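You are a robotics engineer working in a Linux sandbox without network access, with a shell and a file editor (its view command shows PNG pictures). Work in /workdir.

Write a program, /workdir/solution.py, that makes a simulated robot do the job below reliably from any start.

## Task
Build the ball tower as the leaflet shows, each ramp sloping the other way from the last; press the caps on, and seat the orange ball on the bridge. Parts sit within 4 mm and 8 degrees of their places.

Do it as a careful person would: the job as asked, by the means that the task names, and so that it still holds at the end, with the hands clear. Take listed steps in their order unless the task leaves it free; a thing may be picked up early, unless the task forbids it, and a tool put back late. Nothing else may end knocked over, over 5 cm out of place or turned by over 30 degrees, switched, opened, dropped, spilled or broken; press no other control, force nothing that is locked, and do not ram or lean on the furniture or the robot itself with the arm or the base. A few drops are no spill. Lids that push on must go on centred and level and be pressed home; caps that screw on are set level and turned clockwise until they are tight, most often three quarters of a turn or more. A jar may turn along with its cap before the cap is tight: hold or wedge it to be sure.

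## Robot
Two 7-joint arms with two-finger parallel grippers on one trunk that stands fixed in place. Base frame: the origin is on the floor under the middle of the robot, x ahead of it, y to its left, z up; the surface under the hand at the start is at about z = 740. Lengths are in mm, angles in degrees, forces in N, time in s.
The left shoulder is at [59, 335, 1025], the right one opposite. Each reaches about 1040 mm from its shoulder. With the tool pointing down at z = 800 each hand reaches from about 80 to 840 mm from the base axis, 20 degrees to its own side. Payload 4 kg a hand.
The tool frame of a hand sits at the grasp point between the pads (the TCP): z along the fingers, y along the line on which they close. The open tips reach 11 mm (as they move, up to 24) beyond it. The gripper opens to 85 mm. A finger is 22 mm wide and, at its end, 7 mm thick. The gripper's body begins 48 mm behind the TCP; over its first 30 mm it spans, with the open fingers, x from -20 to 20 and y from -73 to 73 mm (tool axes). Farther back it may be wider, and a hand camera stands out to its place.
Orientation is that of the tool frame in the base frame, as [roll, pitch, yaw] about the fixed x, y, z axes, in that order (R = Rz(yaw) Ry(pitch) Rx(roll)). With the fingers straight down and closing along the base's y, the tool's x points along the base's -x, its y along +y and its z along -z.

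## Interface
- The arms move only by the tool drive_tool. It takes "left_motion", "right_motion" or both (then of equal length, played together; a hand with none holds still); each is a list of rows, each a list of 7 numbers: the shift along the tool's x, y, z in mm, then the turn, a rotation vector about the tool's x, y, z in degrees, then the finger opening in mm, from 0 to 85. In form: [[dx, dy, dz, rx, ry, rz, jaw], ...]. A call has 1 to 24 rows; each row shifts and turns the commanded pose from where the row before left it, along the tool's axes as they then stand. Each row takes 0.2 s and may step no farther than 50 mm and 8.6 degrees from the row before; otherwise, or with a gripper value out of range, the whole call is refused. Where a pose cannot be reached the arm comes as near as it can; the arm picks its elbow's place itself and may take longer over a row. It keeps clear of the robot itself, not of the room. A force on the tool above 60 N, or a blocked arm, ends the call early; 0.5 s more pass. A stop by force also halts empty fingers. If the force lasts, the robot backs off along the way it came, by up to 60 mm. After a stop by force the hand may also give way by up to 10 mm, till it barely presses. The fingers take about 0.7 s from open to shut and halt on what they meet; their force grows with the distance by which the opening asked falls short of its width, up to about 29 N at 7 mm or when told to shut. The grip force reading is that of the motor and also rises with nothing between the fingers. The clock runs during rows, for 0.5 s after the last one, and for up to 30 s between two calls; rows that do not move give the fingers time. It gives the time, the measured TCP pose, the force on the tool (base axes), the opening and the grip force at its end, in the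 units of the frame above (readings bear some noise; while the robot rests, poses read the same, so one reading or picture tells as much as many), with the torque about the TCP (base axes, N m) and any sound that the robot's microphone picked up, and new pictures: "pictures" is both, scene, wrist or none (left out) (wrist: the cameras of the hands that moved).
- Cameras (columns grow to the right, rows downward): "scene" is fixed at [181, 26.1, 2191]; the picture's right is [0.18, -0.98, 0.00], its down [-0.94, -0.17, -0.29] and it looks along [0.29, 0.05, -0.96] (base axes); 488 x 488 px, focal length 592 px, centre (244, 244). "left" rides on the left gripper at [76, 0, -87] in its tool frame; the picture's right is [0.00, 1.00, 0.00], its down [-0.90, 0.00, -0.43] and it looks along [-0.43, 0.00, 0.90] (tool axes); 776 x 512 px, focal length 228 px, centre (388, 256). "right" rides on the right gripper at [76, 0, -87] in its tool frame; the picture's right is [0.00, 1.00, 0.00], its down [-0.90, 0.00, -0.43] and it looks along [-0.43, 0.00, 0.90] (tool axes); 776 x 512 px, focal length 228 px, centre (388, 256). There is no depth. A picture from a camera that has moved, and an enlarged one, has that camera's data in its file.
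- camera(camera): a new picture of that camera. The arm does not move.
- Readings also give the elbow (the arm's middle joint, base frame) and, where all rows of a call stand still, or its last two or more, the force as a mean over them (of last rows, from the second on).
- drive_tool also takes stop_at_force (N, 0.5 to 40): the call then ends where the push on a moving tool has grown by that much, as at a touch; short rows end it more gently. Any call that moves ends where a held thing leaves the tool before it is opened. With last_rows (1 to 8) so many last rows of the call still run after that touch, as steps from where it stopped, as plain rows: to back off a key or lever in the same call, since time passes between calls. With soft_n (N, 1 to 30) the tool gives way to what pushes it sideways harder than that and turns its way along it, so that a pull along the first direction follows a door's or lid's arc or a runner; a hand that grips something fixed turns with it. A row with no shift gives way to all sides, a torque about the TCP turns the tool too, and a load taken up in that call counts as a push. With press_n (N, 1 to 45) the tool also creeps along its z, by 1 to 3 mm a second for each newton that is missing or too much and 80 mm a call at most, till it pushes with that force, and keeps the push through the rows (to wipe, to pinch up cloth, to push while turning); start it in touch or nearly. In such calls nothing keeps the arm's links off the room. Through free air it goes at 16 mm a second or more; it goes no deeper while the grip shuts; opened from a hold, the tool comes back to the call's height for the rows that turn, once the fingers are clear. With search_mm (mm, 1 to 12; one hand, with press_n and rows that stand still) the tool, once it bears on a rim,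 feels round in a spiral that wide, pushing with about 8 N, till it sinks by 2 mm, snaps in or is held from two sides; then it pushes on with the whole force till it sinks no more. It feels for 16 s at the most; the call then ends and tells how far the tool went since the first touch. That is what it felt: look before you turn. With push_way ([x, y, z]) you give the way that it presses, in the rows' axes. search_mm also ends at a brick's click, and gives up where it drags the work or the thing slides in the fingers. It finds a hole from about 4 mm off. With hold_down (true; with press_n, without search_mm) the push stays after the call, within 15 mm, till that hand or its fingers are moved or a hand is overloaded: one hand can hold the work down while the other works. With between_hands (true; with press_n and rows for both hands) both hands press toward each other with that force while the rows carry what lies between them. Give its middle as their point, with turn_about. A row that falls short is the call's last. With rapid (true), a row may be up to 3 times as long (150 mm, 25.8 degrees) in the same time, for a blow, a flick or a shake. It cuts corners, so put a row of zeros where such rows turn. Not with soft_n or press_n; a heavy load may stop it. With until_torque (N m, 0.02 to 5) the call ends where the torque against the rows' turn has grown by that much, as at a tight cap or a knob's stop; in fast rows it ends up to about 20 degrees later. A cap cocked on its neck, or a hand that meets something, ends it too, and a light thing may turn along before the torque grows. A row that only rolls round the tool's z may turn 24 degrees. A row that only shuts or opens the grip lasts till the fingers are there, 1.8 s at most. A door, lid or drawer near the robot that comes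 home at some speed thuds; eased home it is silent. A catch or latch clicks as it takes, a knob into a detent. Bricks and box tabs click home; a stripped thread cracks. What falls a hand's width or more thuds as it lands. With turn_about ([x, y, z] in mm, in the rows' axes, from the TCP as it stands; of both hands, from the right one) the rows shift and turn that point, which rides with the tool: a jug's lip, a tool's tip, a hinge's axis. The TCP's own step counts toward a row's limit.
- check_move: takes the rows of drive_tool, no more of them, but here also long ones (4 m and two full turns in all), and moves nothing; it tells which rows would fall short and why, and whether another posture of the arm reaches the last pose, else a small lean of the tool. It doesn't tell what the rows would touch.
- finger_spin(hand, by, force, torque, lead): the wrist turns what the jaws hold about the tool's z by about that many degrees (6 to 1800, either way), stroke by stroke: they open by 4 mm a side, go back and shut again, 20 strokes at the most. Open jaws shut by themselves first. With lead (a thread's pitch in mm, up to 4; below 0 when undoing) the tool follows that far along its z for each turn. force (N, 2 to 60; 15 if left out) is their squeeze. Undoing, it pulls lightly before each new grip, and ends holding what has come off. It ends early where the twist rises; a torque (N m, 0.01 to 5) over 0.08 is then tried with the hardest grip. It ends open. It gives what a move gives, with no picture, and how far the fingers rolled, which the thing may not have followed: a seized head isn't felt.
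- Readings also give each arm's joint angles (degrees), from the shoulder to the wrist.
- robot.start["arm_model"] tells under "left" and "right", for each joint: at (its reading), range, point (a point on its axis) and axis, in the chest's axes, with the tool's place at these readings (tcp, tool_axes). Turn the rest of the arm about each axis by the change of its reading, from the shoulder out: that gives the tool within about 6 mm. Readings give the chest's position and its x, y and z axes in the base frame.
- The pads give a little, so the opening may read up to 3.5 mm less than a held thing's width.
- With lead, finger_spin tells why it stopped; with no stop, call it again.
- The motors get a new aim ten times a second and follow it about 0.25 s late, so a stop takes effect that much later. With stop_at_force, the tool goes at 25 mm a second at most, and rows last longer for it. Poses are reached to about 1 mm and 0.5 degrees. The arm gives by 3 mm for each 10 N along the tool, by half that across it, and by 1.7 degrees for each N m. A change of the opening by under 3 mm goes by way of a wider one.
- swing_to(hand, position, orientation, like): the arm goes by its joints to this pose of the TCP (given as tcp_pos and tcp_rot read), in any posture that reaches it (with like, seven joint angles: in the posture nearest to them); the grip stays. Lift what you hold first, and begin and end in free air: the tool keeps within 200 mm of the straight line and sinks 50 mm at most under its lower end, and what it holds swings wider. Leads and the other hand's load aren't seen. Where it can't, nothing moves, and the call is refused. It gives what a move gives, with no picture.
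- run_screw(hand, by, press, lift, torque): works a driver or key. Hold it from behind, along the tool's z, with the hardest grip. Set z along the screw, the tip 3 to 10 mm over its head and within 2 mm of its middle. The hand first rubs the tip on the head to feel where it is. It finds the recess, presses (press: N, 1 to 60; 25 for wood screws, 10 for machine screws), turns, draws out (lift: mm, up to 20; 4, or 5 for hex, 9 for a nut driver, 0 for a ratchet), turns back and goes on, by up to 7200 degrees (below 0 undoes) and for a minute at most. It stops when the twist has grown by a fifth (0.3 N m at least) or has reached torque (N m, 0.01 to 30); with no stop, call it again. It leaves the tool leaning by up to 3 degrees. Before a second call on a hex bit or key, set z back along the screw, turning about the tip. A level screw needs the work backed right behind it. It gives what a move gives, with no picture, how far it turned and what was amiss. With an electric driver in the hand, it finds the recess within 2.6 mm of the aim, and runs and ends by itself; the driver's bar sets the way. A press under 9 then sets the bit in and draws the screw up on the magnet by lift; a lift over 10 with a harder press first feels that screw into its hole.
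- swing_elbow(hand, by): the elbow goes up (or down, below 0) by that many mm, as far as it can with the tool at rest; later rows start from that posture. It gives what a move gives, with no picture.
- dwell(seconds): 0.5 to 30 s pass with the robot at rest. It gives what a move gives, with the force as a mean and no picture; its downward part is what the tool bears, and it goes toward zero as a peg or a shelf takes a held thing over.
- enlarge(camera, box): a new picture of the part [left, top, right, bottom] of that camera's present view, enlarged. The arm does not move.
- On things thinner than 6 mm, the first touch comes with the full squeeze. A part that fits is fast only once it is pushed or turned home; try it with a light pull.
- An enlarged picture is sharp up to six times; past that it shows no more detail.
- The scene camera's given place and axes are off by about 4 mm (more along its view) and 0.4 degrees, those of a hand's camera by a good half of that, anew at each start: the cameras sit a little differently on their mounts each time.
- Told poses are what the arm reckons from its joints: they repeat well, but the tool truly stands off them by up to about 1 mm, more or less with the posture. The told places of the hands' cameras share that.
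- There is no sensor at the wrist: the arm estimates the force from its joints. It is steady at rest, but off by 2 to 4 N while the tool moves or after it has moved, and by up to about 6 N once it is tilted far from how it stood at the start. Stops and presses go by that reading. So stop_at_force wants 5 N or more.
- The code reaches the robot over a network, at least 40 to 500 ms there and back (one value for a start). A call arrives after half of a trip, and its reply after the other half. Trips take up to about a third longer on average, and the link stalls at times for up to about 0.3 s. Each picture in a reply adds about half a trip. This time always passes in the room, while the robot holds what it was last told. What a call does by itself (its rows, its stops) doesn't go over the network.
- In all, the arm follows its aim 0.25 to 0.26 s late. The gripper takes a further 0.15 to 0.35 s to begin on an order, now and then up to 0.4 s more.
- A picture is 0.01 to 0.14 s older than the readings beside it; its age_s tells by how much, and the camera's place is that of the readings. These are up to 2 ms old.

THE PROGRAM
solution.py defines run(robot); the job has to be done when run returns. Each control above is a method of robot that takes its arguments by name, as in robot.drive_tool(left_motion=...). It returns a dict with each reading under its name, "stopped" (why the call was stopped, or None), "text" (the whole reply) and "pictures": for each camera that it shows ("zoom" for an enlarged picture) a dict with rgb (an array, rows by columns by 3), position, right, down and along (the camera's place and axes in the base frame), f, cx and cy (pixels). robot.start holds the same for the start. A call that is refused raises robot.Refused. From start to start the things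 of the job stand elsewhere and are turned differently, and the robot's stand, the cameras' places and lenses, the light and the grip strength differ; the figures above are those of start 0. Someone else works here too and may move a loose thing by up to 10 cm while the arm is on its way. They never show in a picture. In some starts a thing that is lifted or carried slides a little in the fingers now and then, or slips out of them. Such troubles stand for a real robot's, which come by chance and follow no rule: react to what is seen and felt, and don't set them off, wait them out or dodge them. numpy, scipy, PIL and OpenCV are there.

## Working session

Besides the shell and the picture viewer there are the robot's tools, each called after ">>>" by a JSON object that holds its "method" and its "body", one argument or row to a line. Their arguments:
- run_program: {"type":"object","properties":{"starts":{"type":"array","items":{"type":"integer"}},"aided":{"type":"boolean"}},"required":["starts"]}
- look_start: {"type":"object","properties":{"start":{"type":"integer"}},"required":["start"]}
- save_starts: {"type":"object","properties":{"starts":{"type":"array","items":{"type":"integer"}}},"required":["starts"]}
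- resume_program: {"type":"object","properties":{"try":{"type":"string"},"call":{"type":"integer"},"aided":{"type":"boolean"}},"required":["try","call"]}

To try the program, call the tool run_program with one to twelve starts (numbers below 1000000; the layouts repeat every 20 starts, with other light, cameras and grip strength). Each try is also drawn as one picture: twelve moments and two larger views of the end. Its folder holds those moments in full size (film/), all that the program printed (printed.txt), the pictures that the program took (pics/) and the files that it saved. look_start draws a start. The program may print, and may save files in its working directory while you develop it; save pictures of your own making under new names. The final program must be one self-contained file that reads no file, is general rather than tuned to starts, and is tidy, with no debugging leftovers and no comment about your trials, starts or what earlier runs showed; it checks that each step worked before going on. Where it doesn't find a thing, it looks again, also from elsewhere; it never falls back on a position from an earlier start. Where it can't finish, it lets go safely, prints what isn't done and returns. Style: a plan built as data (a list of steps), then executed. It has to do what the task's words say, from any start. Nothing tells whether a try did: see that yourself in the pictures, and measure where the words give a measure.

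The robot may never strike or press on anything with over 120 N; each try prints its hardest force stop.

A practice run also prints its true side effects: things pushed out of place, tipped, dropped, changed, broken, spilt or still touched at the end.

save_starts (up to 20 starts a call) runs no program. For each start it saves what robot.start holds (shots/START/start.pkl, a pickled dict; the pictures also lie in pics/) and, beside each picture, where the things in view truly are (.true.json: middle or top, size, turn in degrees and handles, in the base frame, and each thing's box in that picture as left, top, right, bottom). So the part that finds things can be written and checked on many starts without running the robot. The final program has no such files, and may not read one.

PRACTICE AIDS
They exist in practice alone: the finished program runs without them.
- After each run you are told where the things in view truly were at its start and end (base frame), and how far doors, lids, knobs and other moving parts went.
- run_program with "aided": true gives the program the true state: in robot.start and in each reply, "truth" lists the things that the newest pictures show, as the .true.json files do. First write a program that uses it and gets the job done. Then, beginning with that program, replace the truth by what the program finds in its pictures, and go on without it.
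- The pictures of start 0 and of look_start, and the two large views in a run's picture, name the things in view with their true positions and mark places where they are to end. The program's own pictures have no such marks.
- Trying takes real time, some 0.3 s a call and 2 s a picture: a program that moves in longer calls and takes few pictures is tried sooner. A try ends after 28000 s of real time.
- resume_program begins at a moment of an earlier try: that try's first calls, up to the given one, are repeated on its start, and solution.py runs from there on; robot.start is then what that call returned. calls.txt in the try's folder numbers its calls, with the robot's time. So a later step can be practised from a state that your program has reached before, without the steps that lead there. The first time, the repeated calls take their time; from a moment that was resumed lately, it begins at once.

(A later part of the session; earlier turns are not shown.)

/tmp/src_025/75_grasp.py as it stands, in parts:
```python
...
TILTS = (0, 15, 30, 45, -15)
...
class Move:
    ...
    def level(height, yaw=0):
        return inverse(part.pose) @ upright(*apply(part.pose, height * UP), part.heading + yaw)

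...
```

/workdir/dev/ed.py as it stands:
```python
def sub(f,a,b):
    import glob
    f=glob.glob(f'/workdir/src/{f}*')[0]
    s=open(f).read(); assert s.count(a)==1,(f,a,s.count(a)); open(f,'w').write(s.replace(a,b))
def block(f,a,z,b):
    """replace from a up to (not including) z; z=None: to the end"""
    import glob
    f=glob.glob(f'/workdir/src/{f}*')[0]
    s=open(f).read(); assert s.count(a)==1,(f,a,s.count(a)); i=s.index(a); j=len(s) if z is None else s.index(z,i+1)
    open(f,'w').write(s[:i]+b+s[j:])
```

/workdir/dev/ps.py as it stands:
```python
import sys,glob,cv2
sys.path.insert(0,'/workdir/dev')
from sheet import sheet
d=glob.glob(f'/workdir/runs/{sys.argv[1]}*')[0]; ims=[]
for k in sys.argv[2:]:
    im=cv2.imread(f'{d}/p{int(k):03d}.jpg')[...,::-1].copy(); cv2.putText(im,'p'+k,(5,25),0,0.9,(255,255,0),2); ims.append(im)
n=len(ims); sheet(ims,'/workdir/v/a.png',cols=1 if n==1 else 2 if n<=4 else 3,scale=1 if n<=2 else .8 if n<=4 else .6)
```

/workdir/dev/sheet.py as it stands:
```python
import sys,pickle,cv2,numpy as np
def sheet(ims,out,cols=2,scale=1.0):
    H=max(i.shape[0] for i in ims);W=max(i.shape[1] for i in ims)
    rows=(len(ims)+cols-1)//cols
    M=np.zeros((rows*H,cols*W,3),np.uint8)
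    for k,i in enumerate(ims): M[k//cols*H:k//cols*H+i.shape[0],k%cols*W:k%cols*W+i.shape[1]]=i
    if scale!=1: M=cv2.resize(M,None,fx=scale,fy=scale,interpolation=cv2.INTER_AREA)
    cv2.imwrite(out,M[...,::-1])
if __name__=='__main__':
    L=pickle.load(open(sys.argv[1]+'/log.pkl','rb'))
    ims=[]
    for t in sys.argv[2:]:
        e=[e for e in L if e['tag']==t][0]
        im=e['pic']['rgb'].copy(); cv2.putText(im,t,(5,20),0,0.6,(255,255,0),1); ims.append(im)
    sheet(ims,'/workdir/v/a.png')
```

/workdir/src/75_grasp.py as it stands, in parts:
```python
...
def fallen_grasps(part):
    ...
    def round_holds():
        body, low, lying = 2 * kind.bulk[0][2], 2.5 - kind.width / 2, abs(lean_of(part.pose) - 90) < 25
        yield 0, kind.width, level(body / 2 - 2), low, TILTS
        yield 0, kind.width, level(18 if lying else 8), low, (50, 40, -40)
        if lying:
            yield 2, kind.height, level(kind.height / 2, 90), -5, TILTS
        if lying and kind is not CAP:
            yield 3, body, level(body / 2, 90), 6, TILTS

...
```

>>> {"method": "run_program", "body": {
  "starts": [200,201,202,203,204,205,206,207,208,209]
}}

```text
start 200: the program ran to its end; ended at 967 s after 400 calls; force stops 0; side effects: none; picture: runs/025_start200/film.png
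truly, at the start (base frame, mm): tower base middle [557.0, 115.0, 755.0], turned -90.0 degrees; run-out middle [684.0, 91.0, 754.0], turned -98.0 degrees; catch pad middle [418.0, 192.0, 749.0], turned -82.0 degrees; yellow pillar middle [435.0, -31.0, 764.0], turned -87.0 degrees; yellow pillar middle [730.0, -214.0, 764.0], turned 157.0 degrees; tower ramp middle [418.0, 427.0, 759.0], turned 56.0 degrees; blue pillar middle [713.0, -360.0, 760.0], turned 102.0 degrees; red pillar middle [376.0, 11.0, 753.0], turned 123.0 degrees; tower ramp middle [507.0, -184.0, 759.0], turned -88.0 degrees; blue pillar middle [664.0, -141.0, 760.0], turned 32.0 degrees; red pillar middle [825.0, -244.0, 753.0], turned -25.0 degrees; tower ramp middle [550.0, 455.0, 759.0], turned -89.0 degrees; blue pillar middle [755.0, -130.0, 760.0], turned 99.0 degrees; red pillar middle [399.0, -156.0, 753.0], turned 159.0 degrees; tower ramp middle [588.0, -215.0, 759.0], turned -86.0 degrees; blue pillar middle [681.0, -217.0, 760.0], turned -69.0 degrees
truly, at the end (base frame, mm): tower base middle [557.0, 115.0, 755.0], turned -90.0 degrees; run-out middle [577.0, 153.0, 774.0], turned 58.0 degrees; catch pad middle [529.0, 77.0, 769.0], turned -122.0 degrees; yellow pillar middle [602.0, 230.0, 784.0], turned -101.0 degrees; yellow pillar middle [602.0, 0.0, 784.0], turned 157.0 degrees; tower ramp middle [602.0, 115.0, 904.0], turned -90.0 degrees; blue pillar middle [602.0, 0.0, 963.0], turned 103.0 degrees; red pillar middle [602.0, 230.0, 882.0], turned 107.0 degrees; tower ramp middle [602.0, 115.0, 861.0], turned 90.0 degrees; blue pillar middle [602.0, 230.0, 832.0], turned 33.0 degrees; red pillar middle [602.0, 230.0, 970.0], turned -10.0 degrees; tower ramp middle [602.0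, 115.0, 817.0], turned -90.0 degrees; blue pillar middle [602.0, 230.0, 919.0], turned 84.0 degrees; red pillar middle [602.0, 0.0, 839.0], turned 146.0 degrees; tower ramp middle [602.0, 115.0, 948.0], turned 90.0 degrees; blue pillar middle [602.0, 0.0, 875.0], turned -68.0 degrees
The tower stands, with its caps on and the ball on the bridge.

start 201: the program ran to its end; ended at 861 s after 397 calls; force stops 0; side effects: none; picture: runs/025_start201/film.png
truly, at the start (base frame, mm): tower base middle [557.0, 115.0, 755.0], turned -90.0 degrees; run-out middle [707.0, 141.0, 754.0], turned -33.0 degrees; catch pad middle [733.0, 3.0, 749.0], turned -170.0 degrees; yellow pillar middle [683.0, -403.0, 764.0], turned -63.0 degrees; yellow pillar middle [737.0, -277.0, 764.0], turned 102.0 degrees; tower ramp middle [464.0, 457.0, 759.0], turned -91.0 degrees; blue pillar middle [480.0, -203.0, 760.0], turned 66.0 degrees; red pillar middle [689.0, -142.0, 753.0], turned -117.0 degrees; tower ramp middle [527.0, -239.0, 759.0], turned -91.0 degrees; blue pillar middle [384.0, -162.0, 760.0], turned -144.0 degrees; red pillar middle [637.0, -344.0, 753.0], turned -36.0 degrees; tower ramp middle [562.0, 471.0, 759.0], turned -84.0 degrees; blue pillar middle [850.0, -241.0, 760.0], turned -136.0 degrees; red pillar middle [626.0, -193.0, 753.0], turned 31.0 degrees; tower ramp middle [572.0, -200.0, 759.0], turned 90.0 degrees; blue pillar middle [738.0, -88.0, 760.0], turned 57.0 degrees
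truly, at the end (base frame, mm): tower base middle [557.0, 115.0, 755.0], turned -90.0 degrees; run-out middle [577.0, 154.0, 774.0], turned 58.0 degrees; catch pad middle [530.0, 77.0, 769.0], turned -122.0 degrees; yellow pillar middle [602.0, 0.0, 784.0], turned -64.0 degrees; yellow pillar middle [602.0, 230.0, 784.0], turned 132.0 degrees; tower ramp middle [602.0, 116.0, 904.0], turned -90.0 degrees; blue pillar middle [602.0, 1.0, 875.0], turned 87.0 degrees; red pillar middle [602.0, 231.0, 882.0], turned -130.0 degrees; tower ramp middle [601.0, 116.0, 948.0], turned 90.0 degrees; blue pillar middle [602.0, 230.0, 832.0], turned -144.0 degrees; red pillar middle [602.0, 231.0, 970.0], turned 9.0 degrees; tower ramp middle [602.0, 115.0, 817.0], turned -90.0 degrees; blue pillar middle [602.0, 231.0, 919.0], turned -123.0 degrees; red pillar middle [602.0, 0.0, 839.0], turned 32.0 degrees; tower ramp middle [602.0, 116.0, 861.0], turned 90.0 degrees; blue pillar middle [602.0, 1.0, 963.0], turned 58.0 degrees
Setback: the blue pillar is not where it was.
The tower stands, with its caps on and the ball on the bridge.

start 202: the program ran to its end; ended at 788 s after 367 calls; force stops 0; side effects: none; picture: runs/025_start202/film.png
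truly, at the start (base frame, mm): tower base middle [449.0, 59.0, 755.0], turned -2.0 degrees; run-out middle [646.0, -250.0, 754.0], turned -76.0 degrees; catch pad middle [705.0, -123.0, 749.0], turned -155.0 degrees; yellow pillar middle [516.0, -505.0, 764.0], turned -135.0 degrees; yellow pillar middle [702.0, -363.0, 764.0], turned -53.0 degrees; tower ramp middle [445.0, 312.0, 759.0], turned -114.0 degrees; blue pillar middle [363.0, -63.0, 760.0], turned 127.0 degrees; red pillar middle [665.0, -492.0, 753.0], turned -174.0 degrees; tower ramp middle [512.0, -276.0, 759.0], turned -93.0 degrees; blue pillar middle [633.0, -111.0, 760.0], turned -171.0 degrees; red pillar middle [293.0, -221.0, 753.0], turned 90.0 degrees; tower ramp middle [571.0, 302.0, 759.0], turned -86.0 degrees; blue pillar middle [716.0, -229.0, 760.0], turned -117.0 degrees; red pillar middle [635.0, 46.0, 753.0], turned 63.0 degrees; tower ramp middle [577.0, -180.0, 759.0], turned 87.0 degrees; blue pillar middle [333.0, -292.0, 760.0], turned -34.0 degrees
truly, at the end (base frame, mm): tower base middle [450.0, 59.0, 755.0], turned -2.0 degrees; run-out middle [412.0, 82.0, 774.0], turned 146.0 degrees; catch pad middle [487.0, 31.0, 769.0], turned -34.0 degrees; yellow pillar middle [566.0, 100.0, 784.0], turned -122.0 degrees; yellow pillar middle [336.0, 109.0, 784.0], turned -55.0 degrees; tower ramp middle [451.0, 104.0, 948.0], turned 178.0 degrees; blue pillar middle [337.0, 108.0, 832.0], turned 124.0 degrees; red pillar middle [336.0, 108.0, 882.0], turned -174.0 degrees; tower ramp middle [451.0, 104.0, 861.0], turned 178.0 degrees; blue pillar middle [566.0, 100.0, 875.0], turned -173.0 degrees; red pillar middle [337.0, 109.0, 970.0], turned 132.0 degrees; tower ramp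 middle [451.0, 105.0, 817.0], turned -2.0 degrees; blue pillar middle [336.0, 108.0, 919.0], turned -104.0 degrees; red pillar middle [566.0, 100.0, 839.0], turned 91.0 degrees; tower ramp middle [451.0, 104.0, 904.0], turned -2.0 degrees; blue pillar middle [566.0, 100.0, 963.0], turned -36.0 degrees
The tower stands, with its caps on and the ball on the bridge.

start 203: the program ran to its end; ended at 771 s after 356 calls; force stops 0; side effects: none; picture: runs/025_start203/film.png
truly, at the start (base frame, mm): tower base middle [557.0, -85.0, 755.0], turned -90.0 degrees; run-out middle [681.0, -15.0, 754.0], turned -86.0 degrees; catch pad middle [796.0, -369.0, 749.0], turned 148.0 degrees; yellow pillar middle [631.0, -377.0, 764.0], turned 5.0 degrees; yellow pillar middle [647.0, -335.0, 764.0], turned 164.0 degrees; tower ramp middle [351.0, 76.0, 759.0], turned 111.0 degrees; blue pillar middle [374.0, -339.0, 760.0], turned -107.0 degrees; red pillar middle [743.0, -203.0, 753.0], turned 152.0 degrees; tower ramp middle [513.0, -374.0, 759.0], turned -96.0 degrees; blue pillar middle [726.0, -433.0, 760.0], turned 177.0 degrees; red pillar middle [649.0, -503.0, 753.0], turned 136.0 degrees; tower ramp middle [554.0, 270.0, 759.0], turned -73.0 degrees; blue pillar middle [438.0, -263.0, 760.0], turned 135.0 degrees; red pillar middle [687.0, -220.0, 753.0], turned 28.0 degrees; tower ramp middle [572.0, -400.0, 759.0], turned 90.0 degrees; blue pillar middle [671.0, -396.0, 760.0], turned -1.0 degrees
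truly, at the end (base frame, mm): tower base middle [557.0, -85.0, 755.0], turned -90.0 degrees; run-out middle [578.0, -47.0, 774.0], turned 58.0 degrees; catch pad middle [529.0, -123.0, 769.0], turned -122.0 degrees; yellow pillar middle [602.0, -200.0, 784.0], turned 6.0 degrees; yellow pillar middle [602.0, 31.0, 784.0], turned -165.0 degrees; tower ramp middle [603.0, -85.0, 861.0], turned 90.0 degrees; blue pillar middle [603.0, -200.0, 963.0], turned -106.0 degrees; red pillar middle [602.0, 30.0, 970.0], turned 153.0 degrees; tower ramp middle [603.0, -85.0, 817.0], turned -90.0 degrees; blue pillar middle [603.0, -200.0, 875.0], turned 177.0 degrees; red pillar middle [603.0, -200.0, 926.0], turned 138.0 degrees; tower ramp middle [602.0, -85.0, 948.0], turned 90.0 degrees; blue pillar middle [602.0, 30.0, 919.0], turned 135.0 degrees; tower ramp middle [602.0, -85.0, 904.0], turned -90.0 degrees; blue pillar middle [602.0, 30.0, 832.0], turned 1.0 degrees; red pillar middle [603.0, -200.0, 839.0], turned 36.0 degrees
The tower stands, with its caps on and the ball on the bridge.

start 204: the program ran to its end; ended at 1067 s after 450 calls; force stops 0; side effects: none; picture: runs/025_start204/film.png
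truly, at the start (base frame, mm): tower base middle [557.0, 115.0, 755.0], turned -90.0 degrees; run-out middle [416.0, 112.0, 754.0], turned -112.0 degrees; catch pad middle [829.0, -162.0, 749.0], turned -95.0 degrees; yellow pillar middle [468.0, -85.0, 764.0], turned 60.0 degrees; yellow pillar middle [805.0, -240.0, 764.0], turned 101.0 degrees; tower ramp middle [492.0, 465.0, 759.0], turned 84.0 degrees; blue pillar middle [534.0, -164.0, 760.0], turned 133.0 degrees; red pillar middle [565.0, -359.0, 753.0], turned -63.0 degrees; tower ramp middle [371.0, -305.0, 759.0], turned -25.0 degrees; blue pillar middle [418.0, -157.0, 760.0], turned -159.0 degrees; red pillar middle [720.0, -227.0, 753.0], turned -123.0 degrees; tower ramp middle [574.0, 456.0, 759.0], turned -91.0 degrees; blue pillar middle [721.0, 143.0, 760.0], turned -178.0 degrees; red pillar middle [701.0, 81.0, 753.0], turned 137.0 degrees; tower ramp middle [613.0, -182.0, 759.0], turned 103.0 degrees; blue pillar middle [480.0, -160.0, 760.0], turned -49.0 degrees
truly, at the end (base frame, mm): tower base middle [557.0, 115.0, 755.0], turned -90.0 degrees; run-out middle [577.0, 154.0, 774.0], turned 58.0 degrees; catch pad middle [529.0, 78.0, 769.0], turned -122.0 degrees; yellow pillar middle [602.0, 230.0, 784.0], turned 59.0 degrees; yellow pillar middle [602.0, 0.0, 784.0], turned 96.0 degrees; tower ramp middle [602.0, 115.0, 904.0], turned -90.0 degrees; blue pillar middle [603.0, 0.0, 963.0], turned 140.0 degrees; red pillar middle [602.0, 230.0, 970.0], turned -18.0 degrees; tower ramp middle [602.0, 115.0, 948.0], turned 90.0 degrees; blue pillar middle [602.0, 229.0, 832.0], turned -159.0 degrees; red pillar middle [602.0, -1.0, 926.0], turned -105.0 degrees; tower ramp middle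 [602.0, 115.0, 817.0], turned -90.0 degrees; blue pillar middle [602.0, 229.0, 919.0], turned -148.0 degrees; red pillar middle [602.0, -1.0, 839.0], turned 153.0 degrees; tower ramp middle [602.0, 114.0, 861.0], turned 90.0 degrees; blue pillar middle [603.0, 0.0, 875.0], turned -48.0 degrees
Setback: the right arm stopped: stopped in row 10 (right hand): the held thing left the tool; the commanded pose is now the measured one.
Setback: the blue pillar is not where it was.
The tower stands, with its caps on and the ball on the bridge.

start 205: the program ran to its end; ended at 774 s after 370 calls; force stops 0; side effects: none; picture: runs/025_start205/film.png
truly, at the start (base frame, mm): tower base middle [557.0, 15.0, 755.0], turned -90.0 degrees; run-out middle [686.0, -23.0, 754.0], turned 89.0 degrees; catch pad middle [869.0, -323.0, 749.0], turned -86.0 degrees; yellow pillar middle [436.0, 71.0, 764.0], turned -125.0 degrees; yellow pillar middle [730.0, -319.0, 764.0], turned 64.0 degrees; tower ramp middle [515.0, 359.0, 759.0], turned -91.0 degrees; blue pillar middle [357.0, -223.0, 760.0], turned -87.0 degrees; red pillar middle [458.0, -485.0, 753.0], turned 170.0 degrees; tower ramp middle [482.0, -307.0, 759.0], turned -93.0 degrees; blue pillar middle [722.0, -157.0, 760.0], turned 141.0 degrees; red pillar middle [596.0, -515.0, 753.0], turned 52.0 degrees; tower ramp middle [581.0, 318.0, 759.0], turned -88.0 degrees; blue pillar middle [747.0, -243.0, 760.0], turned 50.0 degrees; red pillar middle [790.0, -328.0, 753.0], turned -22.0 degrees; tower ramp middle [619.0, -309.0, 759.0], turned 120.0 degrees; blue pillar middle [647.0, -505.0, 760.0], turned 163.0 degrees
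truly, at the end (base frame, mm): tower base middle [557.0, 15.0, 755.0], turned -90.0 degrees; run-out middle [577.0, 54.0, 774.0], turned 58.0 degrees; catch pad middle [530.0, -22.0, 769.0], turned -122.0 degrees; yellow pillar middle [602.0, 130.0, 784.0], turned -140.0 degrees; yellow pillar middle [602.0, -100.0, 784.0], turned 64.0 degrees; tower ramp middle [602.0, 15.0, 904.0], turned -90.0 degrees; blue pillar middle [602.0, 131.0, 832.0], turned -86.0 degrees; red pillar middle [602.0, -100.0, 926.0], turned -174.0 degrees; tower ramp middle [602.0, 15.0, 948.0], turned 90.0 degrees; blue pillar middle [601.0, 130.0, 919.0], turned 140.0 degrees; red pillar middle [602.0, -99.0, 839.0], turned 52.0 degrees; tower ramp middle [602.0, 16.0, 817.0], turned -90.0 degrees; blue pillar middle [602.0, -100.0, 963.0], turned 50.0 degrees; red pillar middle [602.0, 131.0, 882.0], turned -7.0 degrees; tower ramp middle [602.0, 16.0, 861.0], turned 90.0 degrees; blue pillar middle [603.0, -99.0, 875.0], turned 164.0 degrees
The tower stands, with its caps on and the ball on the bridge.

start 206: the program ran to its end; ended at 811 s after 391 calls; force stops 0; side effects: none; picture: runs/025_start206/film.png
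truly, at the start (base frame, mm): tower base middle [567.0, 120.0, 755.0], turned -89.0 degrees; run-out middle [718.0, 219.0, 754.0], turned -120.0 degrees; catch pad middle [720.0, 89.0, 749.0], turned 49.0 degrees; yellow pillar middle [719.0, -334.0, 764.0], turned -84.0 degrees; yellow pillar middle [732.0, -273.0, 764.0], turned 80.0 degrees; tower ramp middle [358.0, 254.0, 759.0], turned -43.0 degrees; blue pillar middle [326.0, -98.0, 760.0], turned -117.0 degrees; red pillar middle [450.0, -325.0, 753.0], turned -105.0 degrees; tower ramp middle [526.0, -180.0, 759.0], turned -91.0 degrees; blue pillar middle [781.0, -184.0, 760.0], turned -78.0 degrees; red pillar middle [373.0, -231.0, 753.0], turned 119.0 degrees; tower ramp middle [522.0, 476.0, 759.0], turned -91.0 degrees; blue pillar middle [860.0, -144.0, 760.0], turned -142.0 degrees; red pillar middle [911.0, -193.0, 753.0], turned 22.0 degrees; tower ramp middle [606.0, -227.0, 759.0], turned 104.0 degrees; blue pillar middle [695.0, -140.0, 760.0], turned 49.0 degrees
truly, at the end (base frame, mm): tower base middle [567.0, 120.0, 755.0], turned -89.0 degrees; run-out middle [587.0, 158.0, 774.0], turned 59.0 degrees; catch pad middle [540.0, 81.0, 769.0], turned -121.0 degrees; yellow pillar middle [614.0, 5.0, 784.0], turned -83.0 degrees; yellow pillar middle [612.0, 235.0, 784.0], turned 96.0 degrees; tower ramp middle [613.0, 120.0, 904.0], turned -89.0 degrees; blue pillar middle [612.0, 235.0, 832.0], turned -116.0 degrees; red pillar middle [613.0, 5.0, 926.0], turned -134.0 degrees; tower ramp middle [613.0, 120.0, 861.0], turned 90.0 degrees; blue pillar middle [611.0, 235.0, 919.0], turned -78.0 degrees; red pillar middle [614.0, 5.0, 839.0], turned 122.0 degrees; tower ramp middle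 [613.0, 120.0, 817.0], turned -89.0 degrees; blue pillar middle [614.0, 5.0, 963.0], turned -127.0 degrees; tower ramp middle [612.0, 120.0, 948.0], turned 91.0 degrees; blue pillar middle [614.0, 5.0, 875.0], turned 49.0 degrees; red pillar middle [612.0, 235.0, 882.0], turned -160.0 degrees
Setback: the ramp is not where it was.
The tower stands, with its caps on and the ball on the bridge.

start 207: the program ran to its end; ended at 760 s after 359 calls; force stops 0; side effects: none; picture: runs/025_start207/film.png
truly, at the start (base frame, mm): tower base middle [481.0, 10.0, 755.0], turned -43.0 degrees; run-out middle [737.0, 41.0, 754.0], turned 86.0 degrees; catch pad middle [626.0, -316.0, 749.0], turned 50.0 degrees; yellow pillar middle [652.0, -390.0, 764.0], turned -8.0 degrees; yellow pillar middle [763.0, -456.0, 764.0], turned -82.0 degrees; tower ramp middle [396.0, 343.0, 759.0], turned 109.0 degrees; blue pillar middle [819.0, -267.0, 760.0], turned 51.0 degrees; red pillar middle [683.0, -89.0, 753.0], turned 29.0 degrees; tower ramp middle [391.0, -365.0, 759.0], turned 53.0 degrees; blue pillar middle [624.0, -217.0, 760.0], turned 90.0 degrees; red pillar middle [468.0, -180.0, 753.0], turned -119.0 degrees; tower ramp middle [536.0, 348.0, 759.0], turned -98.0 degrees; blue pillar middle [678.0, -37.0, 760.0], turned 74.0 degrees; red pillar middle [765.0, -351.0, 753.0], turned -134.0 degrees; tower ramp middle [522.0, -292.0, 759.0], turned 91.0 degrees; blue pillar middle [607.0, -437.0, 760.0], turned -149.0 degrees
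truly, at the end (base frame, mm): tower base middle [481.0, 10.0, 755.0], turned -43.0 degrees; run-out middle [468.0, 51.0, 774.0], turned 105.0 degrees; catch pad middle [490.0, -37.0, 769.0], turned -75.0 degrees; yellow pillar middle [429.0, 121.0, 784.0], turned -7.0 degrees; yellow pillar middle [596.0, -37.0, 784.0], turned -80.0 degrees; tower ramp middle [513.0, 42.0, 948.0], turned 136.0 degrees; blue pillar middle [429.0, 122.0, 919.0], turned 67.0 degrees; red pillar middle [429.0, 122.0, 882.0], turned 32.0 degrees; tower ramp middle [512.0, 43.0, 904.0], turned -44.0 degrees; blue pillar middle [429.0, 121.0, 832.0], turned 90.0 degrees; red pillar middle [596.0, -37.0, 839.0], turned -119.0 degrees; tower ramp middle [513.0, 42.0, 817.0], turned -43.0 degrees; blue pillar middle [596.0, -37.0, 963.0], turned 120.0 degrees; red pillar middle [596.0, -37.0, 926.0], turned -146.0 degrees; tower ramp middle [513.0, 42.0, 861.0], turned 136.0 degrees; blue pillar middle [596.0, -37.0, 875.0], turned -148.0 degrees
Setback: the ramp is not where it was.
The tower stands, with its caps on and the ball on the bridge.

start 208: the program ran to its end; ended at 713 s after 357 calls; force stops 0; side effects: none; picture: runs/025_start208/film.png
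truly, at the start (base frame, mm): tower base middle [497.0, 48.0, 755.0], turned 179.0 degrees; run-out middle [709.0, 55.0, 754.0], turned -92.0 degrees; catch pad middle [703.0, -58.0, 749.0], turned -21.0 degrees; yellow pillar middle [635.0, -152.0, 764.0], turned -66.0 degrees; yellow pillar middle [599.0, -98.0, 764.0], turned -27.0 degrees; tower ramp middle [392.0, 271.0, 759.0], turned 15.0 degrees; blue pillar middle [477.0, -329.0, 760.0], turned -112.0 degrees; red pillar middle [715.0, -193.0, 753.0], turned -101.0 degrees; tower ramp middle [551.0, -492.0, 759.0], turned -175.0 degrees; blue pillar middle [668.0, -412.0, 760.0], turned -91.0 degrees; red pillar middle [770.0, -529.0, 753.0], turned 85.0 degrees; tower ramp middle [579.0, 365.0, 759.0], turned -88.0 degrees; blue pillar middle [667.0, -221.0, 760.0], turned 18.0 degrees; red pillar middle [386.0, -200.0, 753.0], turned -148.0 degrees; tower ramp middle [568.0, -307.0, 759.0], turned 82.0 degrees; blue pillar middle [688.0, -350.0, 760.0], turned 87.0 degrees
truly, at the end (base frame, mm): tower base middle [497.0, 48.0, 755.0], turned 179.0 degrees; run-out middle [535.0, 26.0, 774.0], turned -33.0 degrees; catch pad middle [460.0, 77.0, 769.0], turned 147.0 degrees; yellow pillar middle [611.0, 1.0, 784.0], turned -65.0 degrees; yellow pillar middle [381.0, 5.0, 784.0], turned -27.0 degrees; tower ramp middle [497.0, 3.0, 948.0], turned -1.0 degrees; blue pillar middle [382.0, 4.0, 963.0], turned -113.0 degrees; red pillar middle [613.0, 1.0, 882.0], turned -101.0 degrees; tower ramp middle [497.0, 3.0, 817.0], turned 179.0 degrees; blue pillar middle [612.0, 1.0, 919.0], turned -93.0 degrees; red pillar middle [382.0, 4.0, 926.0], turned 100.0 degrees; tower ramp middle [497.0, 3.0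, 904.0], turned 179.0 degrees; blue pillar middle [612.0, 1.0, 832.0], turned 17.0 degrees; red pillar middle [382.0, 5.0, 839.0], turned -119.0 degrees; tower ramp middle [497.0, 3.0, 861.0], turned -1.0 degrees; blue pillar middle [383.0, 4.0, 875.0], turned 100.0 degrees
Setback: the run-out is not where it was.
The tower stands, with its caps on and the ball on the bridge.

start 209: the program ran to its end; ended at 755 s after 376 calls; force stops 0; side effects: none; picture: runs/025_start209/film.png
truly, at the start (base frame, mm): tower base middle [477.0, 16.0, 755.0], turned -6.0 degrees; run-out middle [712.0, 136.0, 754.0], turned 111.0 degrees; catch pad middle [685.0, -8.0, 749.0], turned 70.0 degrees; yellow pillar middle [817.0, -324.0, 764.0], turned -126.0 degrees; yellow pillar middle [419.0, -144.0, 764.0], turned -152.0 degrees; tower ramp middle [516.0, 188.0, 759.0], turned 0.0 degrees; blue pillar middle [683.0, -238.0, 760.0], turned 8.0 degrees; red pillar middle [681.0, -432.0, 753.0], turned 48.0 degrees; tower ramp middle [511.0, -259.0, 759.0], turned -90.0 degrees; blue pillar middle [420.0, -238.0, 760.0], turned 112.0 degrees; red pillar middle [643.0, -190.0, 753.0], turned -9.0 degrees; tower ramp middle [515.0, 404.0, 759.0], turned -93.0 degrees; blue pillar middle [730.0, -288.0, 760.0], turned -89.0 degrees; red pillar middle [787.0, -229.0, 753.0], turned -119.0 degrees; tower ramp middle [564.0, -227.0, 759.0], turned 93.0 degrees; blue pillar middle [677.0, -116.0, 760.0], turned -174.0 degrees
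truly, at the end (base frame, mm): tower base middle [477.0, 16.0, 755.0], turned -6.0 degrees; run-out middle [441.0, 40.0, 774.0], turned 142.0 degrees; catch pad middle [512.0, -16.0, 769.0], turned -38.0 degrees; yellow pillar middle [596.0, 50.0, 784.0], turned -116.0 degrees; yellow pillar middle [367.0, 72.0, 784.0], turned -142.0 degrees; tower ramp middle [482.0, 61.0, 861.0], turned 175.0 degrees; blue pillar middle [367.0, 72.0, 832.0], turned 18.0 degrees; red pillar middle [368.0, 72.0, 882.0], turned 43.0 degrees; tower ramp middle [481.0, 61.0, 948.0], turned 175.0 degrees; blue pillar middle [596.0, 50.0, 875.0], turned 122.0 degrees; red pillar middle [596.0, 50.0, 926.0], turned 3.0 degrees; tower ramp middle [482.0, 61.0, 904.0], turned -5.0 degrees; blue pillar middle [596.0, 50.0, 963.0], turned -79.0 degrees; red pillar middle [367.0, 71.0, 970.0], turned -125.0 degrees; tower ramp middle [482.0, 61.0, 817.0], turned -5.0 degrees; blue pillar middle [367.0, 72.0, 919.0], turned -163.0 degrees
Setback: the blue pillar is not where it was.
The tower stands, with its caps on and the ball on the bridge.
```

```bash
cd /workdir && cat > dev/ends.py <<'E'
import sys,glob,cv2,numpy as np
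run=sys.argv[1]
tiles=[]
for d in sorted(glob.glob(f'runs/{run}_start*')):
    ps=sorted(glob.glob(d+'/pics/*zoom*.png'))
    a=cv2.imread(ps[-1]); a=cv2.resize(a,(300,200),interpolation=cv2.INTER_AREA)
    f=cv2.imread(sorted(glob.glob(d+'/film/*.png'))[-1])
    hsv=cv2.cvtColor(f,cv2.COLOR_BGR2HSV)
    m=((hsv[...,0]>125)&(hsv[...,0]<145)&(hsv[...,1]>120)&(hsv[...,2]>60))
    ys,xs=np.nonzero(m); cx,cy=(int(xs.mean()),int(ys.mean())) if len(xs) else (320,200)
    c=cv2.getRectSubPix(f,(165,110*3//2),(cx,cy+10)); c=cv2.resize(c,(300,300),interpolation=cv2.INTER_CUBIC)
    t=np.vstack([c,a]); cv2.putText(t,d.split('start')[1],(4,18),0,0.6,(0,255,255),2); tiles.append(t)
n=5 if len(tiles)<=10 else 6
while len(tiles)%n: tiles.append(np.zeros_like(tiles[0]))
cv2.imwrite('v/ends.png',np.vstack([np.hstack(tiles[i:i+n]) for i in range(0,len(tiles),n)]))
E
python3 dev/ends.py 025; for s in 201 204 206 207 208 209; do echo == $s; grep -B2 TROUBLE runs/025_start$s/trace.txt | cut -c1-170; done
```

```text
== 201
1122 c192 STEP 7 blue pillar right [ 481.8 -202.5] cost 1.8 [30.  0. -0.] [30.2  0.   0. ] 39.0 39.0  [ 0.   0.  32.7] 
1132 c195 pick blue pillar [ 0.2  0.1 -0. ] match 0.00 [p31]
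1132 c195 TROUBLE the blue pillar is not where it was 
== 204
 936 c126 width 22.9 
 940 c128   ! drive_tool stopped in row 10 (right hand): the held thing left the tool; the commanded None e 
 942 c130 TROUBLE the right arm stopped: stopped in row 10 (right hand): the held thing left the tool; the commanded pose is now the measured one 
--
1678 c287 STEP 9 blue pillar left [ 534.7 -164.5] cost 2.3 [-30. -15.  -0.] [-30. -15.   0.] 39.0 39.0  [-2.7  1.5 34.7] 
1686 c289 pick blue pillar [0. 0. 0.] match 0.00 [p53]
1686 c289 TROUBLE the blue pillar is not where it was 
== 206
 946 c259   propped? ramp 0.00 0.00 4.3 749.2 
 946 c259 pick ramp [8.4 1.9 0. ] match 0.00 [p44]
 946 c259 TROUBLE the ramp is not where it was 
== 207
 161 c38   propped? ramp 0.00 0.00 4.6 749.4 
 161 c38 pick ramp [6.3 2.1 0. ] match 0.00 [p1]
 161 c38 TROUBLE the ramp is not where it was 
== 208
 204 c54   propped? run-out 0.24 0.38 9.7 748.0 
 204 c54 pick run-out [14.3 11.3  7.6] match 0.38 [p4]
 204 c54 TROUBLE the run-out is not where it was 
== 209
 902 c254 STEP 11 blue pillar right [ 729.2 -286.7] cost 2.3 [ 15. -15.  -0.] [ 24.6 -15.    0. ] 39.0 39.0  [-3.  -0.8 34.7] 
 908 c256 pick blue pillar [ 0. -0.  0.] match 0.00 [p45]
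 908 c256 TROUBLE the blue pillar is not where it was 
```

View /workdir/v/ends.png

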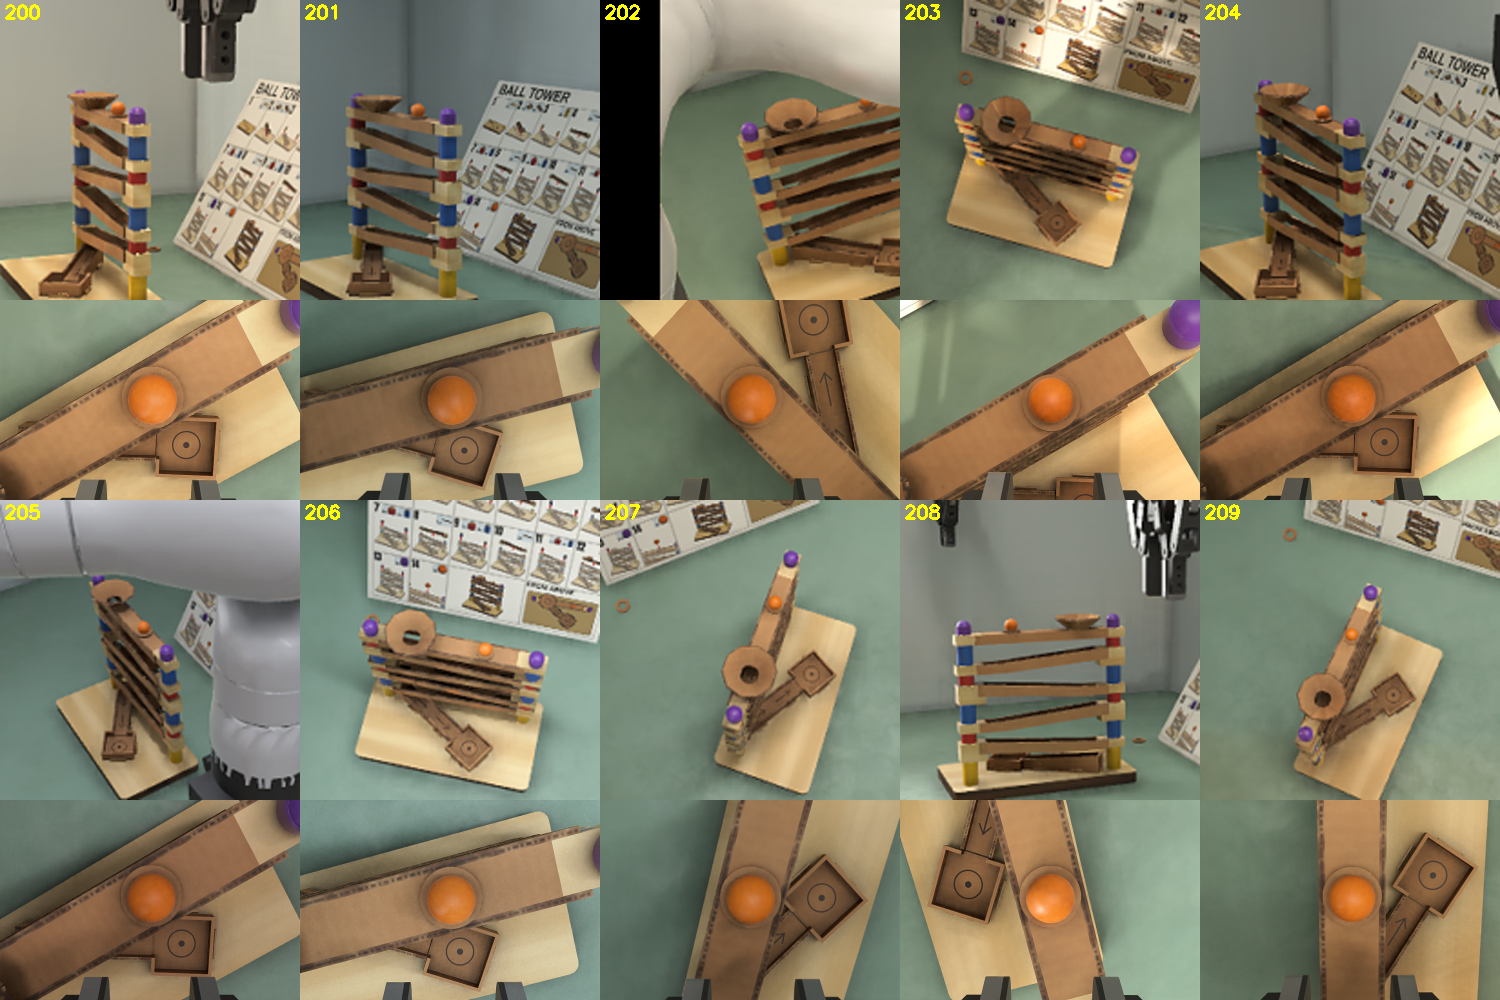

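```bash
cd /workdir && cat dev/t24.py dev/lib.py; grep -n -E "DROP|recognise|TROUBLE" runs/024_start192/trace.txt | tail -22 | cut -c1-150
```

```text
exec(open('/workdir/dev/lib.py').read())
# offline rearrange: RUN:start:call of a recognise dump
def fake(move):
    print('   MOVE',move.arm.hand,'%.1f'%move.cost,'w%.0f'%move.width,'open',move.start.opening,'st %.1f'%move.start.cost,move.start.slanted,move.grasp[:3,3].round(),bearing_of(move.tool).round(),bearing_of(move.end.tool).round(),move.goal[:3,3].round(),round(lean_of(move.goal)),'%.0fs'%(time.time()-t),flush=True)
def at_home(B):
    for a in B.arms:
        p=a.postures(a.joints,between(a.chain(a.joints)[0],B.home(a),20)); a.aim=a.tool=B.home(a)
        if p: a.joints=p[-1][0]
if __name__=='__main__':
  for a in sys.argv[1:]:
    r,s,c=a.split(':'); s=int(s); c=int(c)
    P,S,name,place,yaw=pickle.load(open(f'/workdir/runs/{r}_start{s}/d{c:03d}.pkl','rb')); P=[unplain_pic(p) for p in P]; B=unplain_site(S,s); at_home(B)
    part,sc=recognise(P,KINDS[name],place,yaw,B.things()); print(a,name,part.middle.round(),round(part.heading),round(lean_of(part.pose)),'%.2f'%sc,len(B.done))
    B.loose.append(part); B.shift_to=fake; t=time.time()
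    B.rearrange(part) or print('   NONE','%.0fs'%(time.time()-t))
import sys,pickle,glob,time
sys.path.insert(0,'/workdir/dev')
from sheet import sheet
for f in sorted(glob.glob('/workdir/src/*.py')): exec(compile(open(f).read(),f,'exec'))
trace=lambda *a,**k: print(*a) if globals().get('DEBUG') else None
np.set_printoptions(precision=2,suppress=True,linewidth=200)
def draw(pic,parts,others=(),mask=True):
    im=pic.rgb.copy()
    if mask:
        e=cv2.morphologyEx(np.uint8(pic.clear),cv2.MORPH_GRADIENT,np.ones((2,2)))>0; im[e]=(255,0,255)
    if parts:
        o=Outline(pic,parts,others); g=o.gaps(o.pixels)
        for p,d in zip(o.pixels,g): cv2.circle(im,tuple(int(round(x*16)) for x in p),14,(0,255,255) if d<1.5 else (255,0,0),-1,cv2.LINE_AA,4)
    return im
def label(im,t): cv2.putText(im,t,(5,20),0,0.6,(255,255,0),1,cv2.LINE_AA); return im
def load(run): return pickle.load(open(glob.glob(f'/workdir/runs/{run}*/log.pkl')[0],'rb'))
def survey_pics(run): return [Picture(e['pic'],MOUNT,85,e['tint']) for e in load(run)]

import json,re
KINDS={k.name:k for k in [*KIT,BASE,LEAFLET]}
def pic_at(d,c,mount,opening):
    calls=[int(l.split()[0]) for l in open(d+'/calls.txt') if 'enlarge' in l]
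    f=sorted(glob.glob(d+'/pics/*_zoom.png'),key=lambda f:int(f.split('/')[-1].split('_')[0]))[calls.index(c)]
    j=json.load(open(f[:-3]+'json')); j['rgb']=cv2.imread(f)[...,::-1]
    return Picture(j,mount,opening)
def picks(run):
    for d in sorted(glob.glob(f'/workdir/runs/{run}*')):
        M={}
        for l in open(d+'/trace.txt'):
            m=re.search(r'calib (\w+) \d \[(.*?)\]',l)
            if m: M[m[1]]=MOUNT@nudge(np.array(m[2].split(),float))
            m=re.search(r'STEP \d+ (.*) (left|right) \[(.*?)\]',l)
            if m: kind,hand,xy=KINDS[m[1]],m[2],np.array(m[3].split(),float)
            m=re.search(r' c(\d+) pick .*\[(.*?)\] match',l)
            if m: yield d,kind,Part(kind,upright(*(xy+np.array(m[2].split(),float)[:2]),TABLE)),(int(m[1]),M[hand],39)
def unplain_pic(d):
    R=d['camera'][:3,:3]; T=d['tool']@MOUNT
    p=Picture(dict(rgb=d['rgb'],position=T[:3,3],right=T[:3,0],down=T[:3,1],along=T[:3,2],f=d['focal'],cx=d['centre'][0]+.5,cy=d['centre'][1]+.5),MOUNT,85,d['tint0'])
    p.camera=d['camera']; p.clear=d['clear']; return p
def unplain_site(d,k=0):
    class R: start=pickle.load(open(f'/workdir/shots/{k%20}/start.pkl','rb'))
    B=Builder(R); B.room=Room(*d['room']); P=lambda x: Part(KINDS[x[0]],x[1])
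    B.room.leaflet=P(d['leaflet']); B.base=P(d['base']); B.loose=[P(x) for x in d['loose']]; B.done=[PLAN[i] for i in d['done']]
    for a,(aim,j,m) in zip(B.arms,d['arms']): a.aim=aim; a.tool=aim; a.joints=j; a.mount=m
    return B
362:1470 c452   recognise red pillar [461.3 134.1 780.1] -29 63 0.86 [p85]
395:1590 c498 TROUBLE no red pillar is within reach 
411:1656 c523   recognise red pillar [461.4 134.2 779.7] -29 63 0.86 [p101]
412:1656 c523   recognise red pillar [461.4 134.2 779.7] -29 63 0.86 [p102]
413:1656 c523   recognise red pillar [461.4 134.2 779.7] -29 63 0.86 [p103]
425:1663 c523 TROUBLE no red pillar is within reach 
440:1724 c548   recognise red pillar [461.3 134.2 779.4] -29 64 0.89 [p110]
441:1724 c548   recognise red pillar [461.3 134.2 779.4] -29 64 0.89 [p111]
442:1724 c548   recognise red pillar [461.3 134.2 779.4] -29 64 0.89 [p112]
454:1727 c548 TROUBLE no red pillar is within reach 
470:1782 c573   recognise red pillar [461.5 134.1 780.1] -28 63 0.87 [p119]
471:1782 c573   recognise red pillar [461.5 134.1 780.1] -28 63 0.87 [p120]
472:1782 c573   recognise red pillar [461.5 134.1 780.1] -28 63 0.87 [p121]
484:1785 c573 TROUBLE no red pillar is within reach 
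500:1849 c598   recognise red pillar [461.4 134.2 779.5] -29 63 0.87 [p128]
501:1849 c598   recognise red pillar [461.4 134.2 779.5] -29 63 0.87 [p129]
502:1849 c598   recognise red pillar [461.4 134.2 779.5] -29 63 0.87 [p130]
514:1852 c598 TROUBLE no red pillar is within reach 
530:1910 c623   recognise red pillar [461.2 134.2 779.6] -29 64 0.90 [p137]
531:1910 c623   recognise red pillar [461.2 134.2 779.6] -29 64 0.90 [p138]
532:1910 c623   recognise red pillar [461.2 134.2 779.6] -29 64 0.90 [p139]
544:1914 c623 TROUBLE no red pillar is within reach 
```

View /workdir/runs/025_start202/film/11_788s.png

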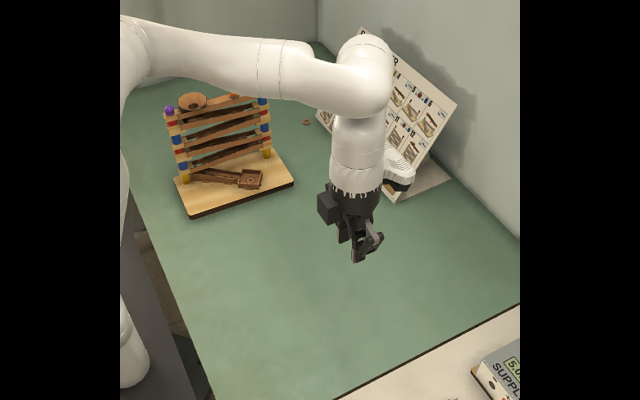

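```bash
cd /workdir && python3 dev/ps.py 024_start192 101 102 103 >/dev/null; python3 - <<'E'
import cv2,numpy as np,glob
a=cv2.imread('/workdir/v/a.png'); print(a.shape)
ps=sorted(glob.glob('/workdir/runs/025_start202/pics/*zoom*.png'))
t=np.hstack([cv2.resize(cv2.imread(p),(388,256)) for p in (ps[-7],ps[-4],ps[-1])])
t=cv2.resize(t,(a.shape[1],int(256*a.shape[1]/t.shape[1])))
cv2.imwrite('/workdir/v/b.png',np.vstack([a,t]))
E
```

```text
(819, 1242, 3)
```

View /workdir/v/b.png

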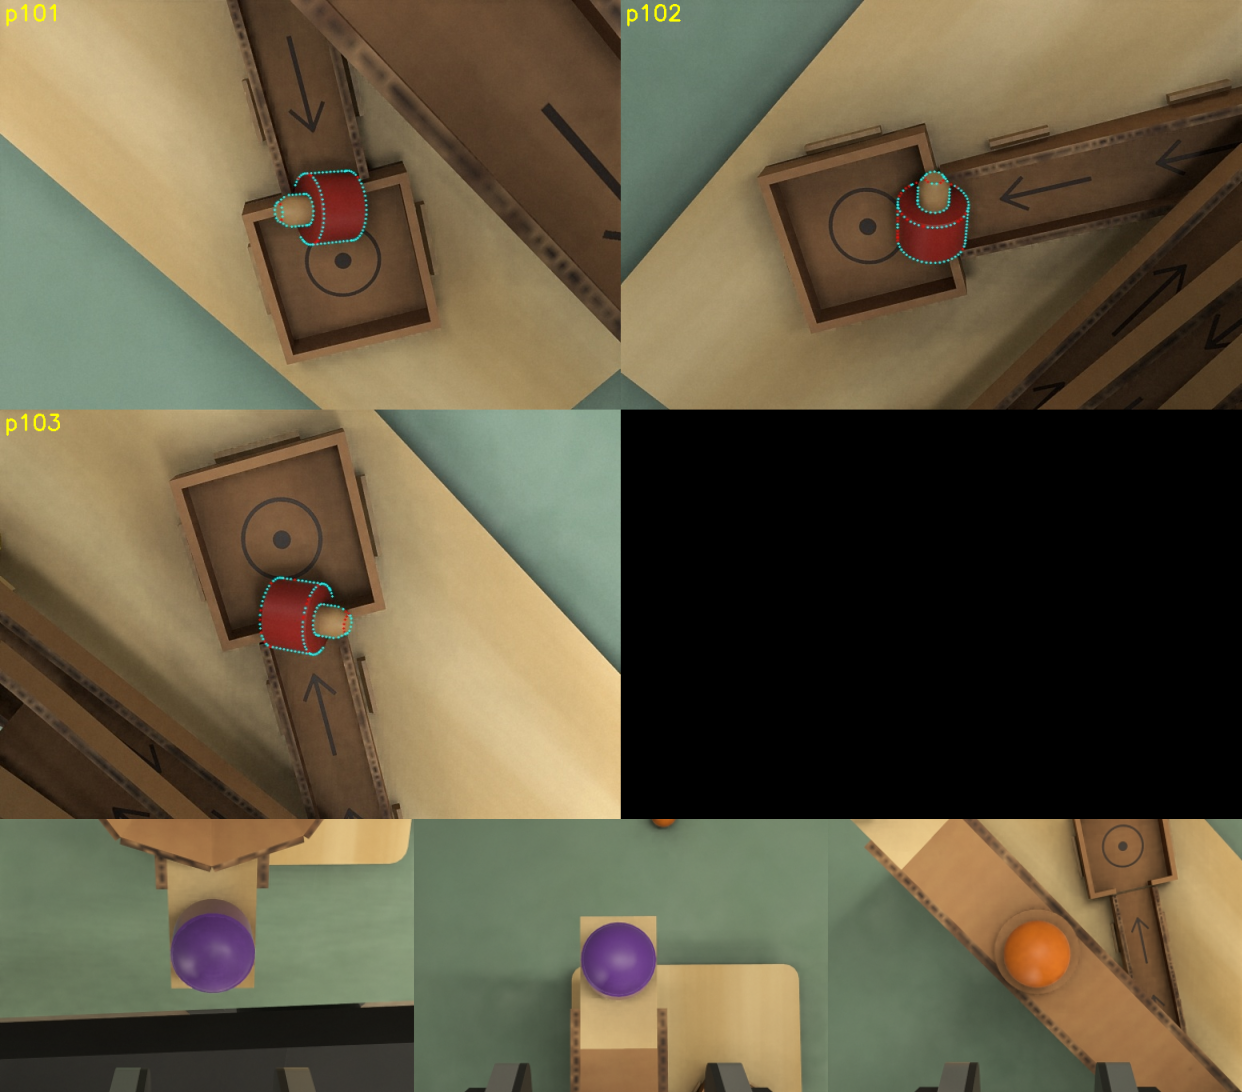

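```bash
cd /workdir && cat > /tmp/e3.py <<'E'
import sys; sys.path.insert(0,'/workdir/dev')
from ed import *
sub('75', """        yield 0, kind.width, level(18 if lying else 8), low, (50, 40, -40)
""", """        yield 0, kind.width, level(18 if lying else 8), low, (50, 40, -40)
        yield 5, kind.width, level(body / 2), -4, TILTS
""")
E
python3 /tmp/e3.py; python3 dev/t24.py 024:192:452; ls runs/02[0-4]*/trace.txt | while read f; do grep -H "within reach" $f | head -1; done
```

```text
024:192:452 red pillar [461. 134. 780.] -29 63 0.86 13
   NONE 1s
runs/020_start162/trace.txt:1498 c526 TROUBLE no ramp is within reach 
runs/020_start166/trace.txt:1680 c629 TROUBLE no blue pillar is within reach 
runs/020_start168/trace.txt:1195 c439 TROUBLE no ramp is within reach 
runs/020_start169/trace.txt:1191 c426 TROUBLE no run-out is within reach 
runs/020_start170/trace.txt: 389 c133 TROUBLE no yellow pillar is within reach 
runs/021_start174/trace.txt:1363 c469 TROUBLE no bridge is within reach 
runs/023_start185/trace.txt:2066 c514 TROUBLE no cap is within reach 
runs/024_start192/trace.txt:1590 c498 TROUBLE no red pillar is within reach 
```

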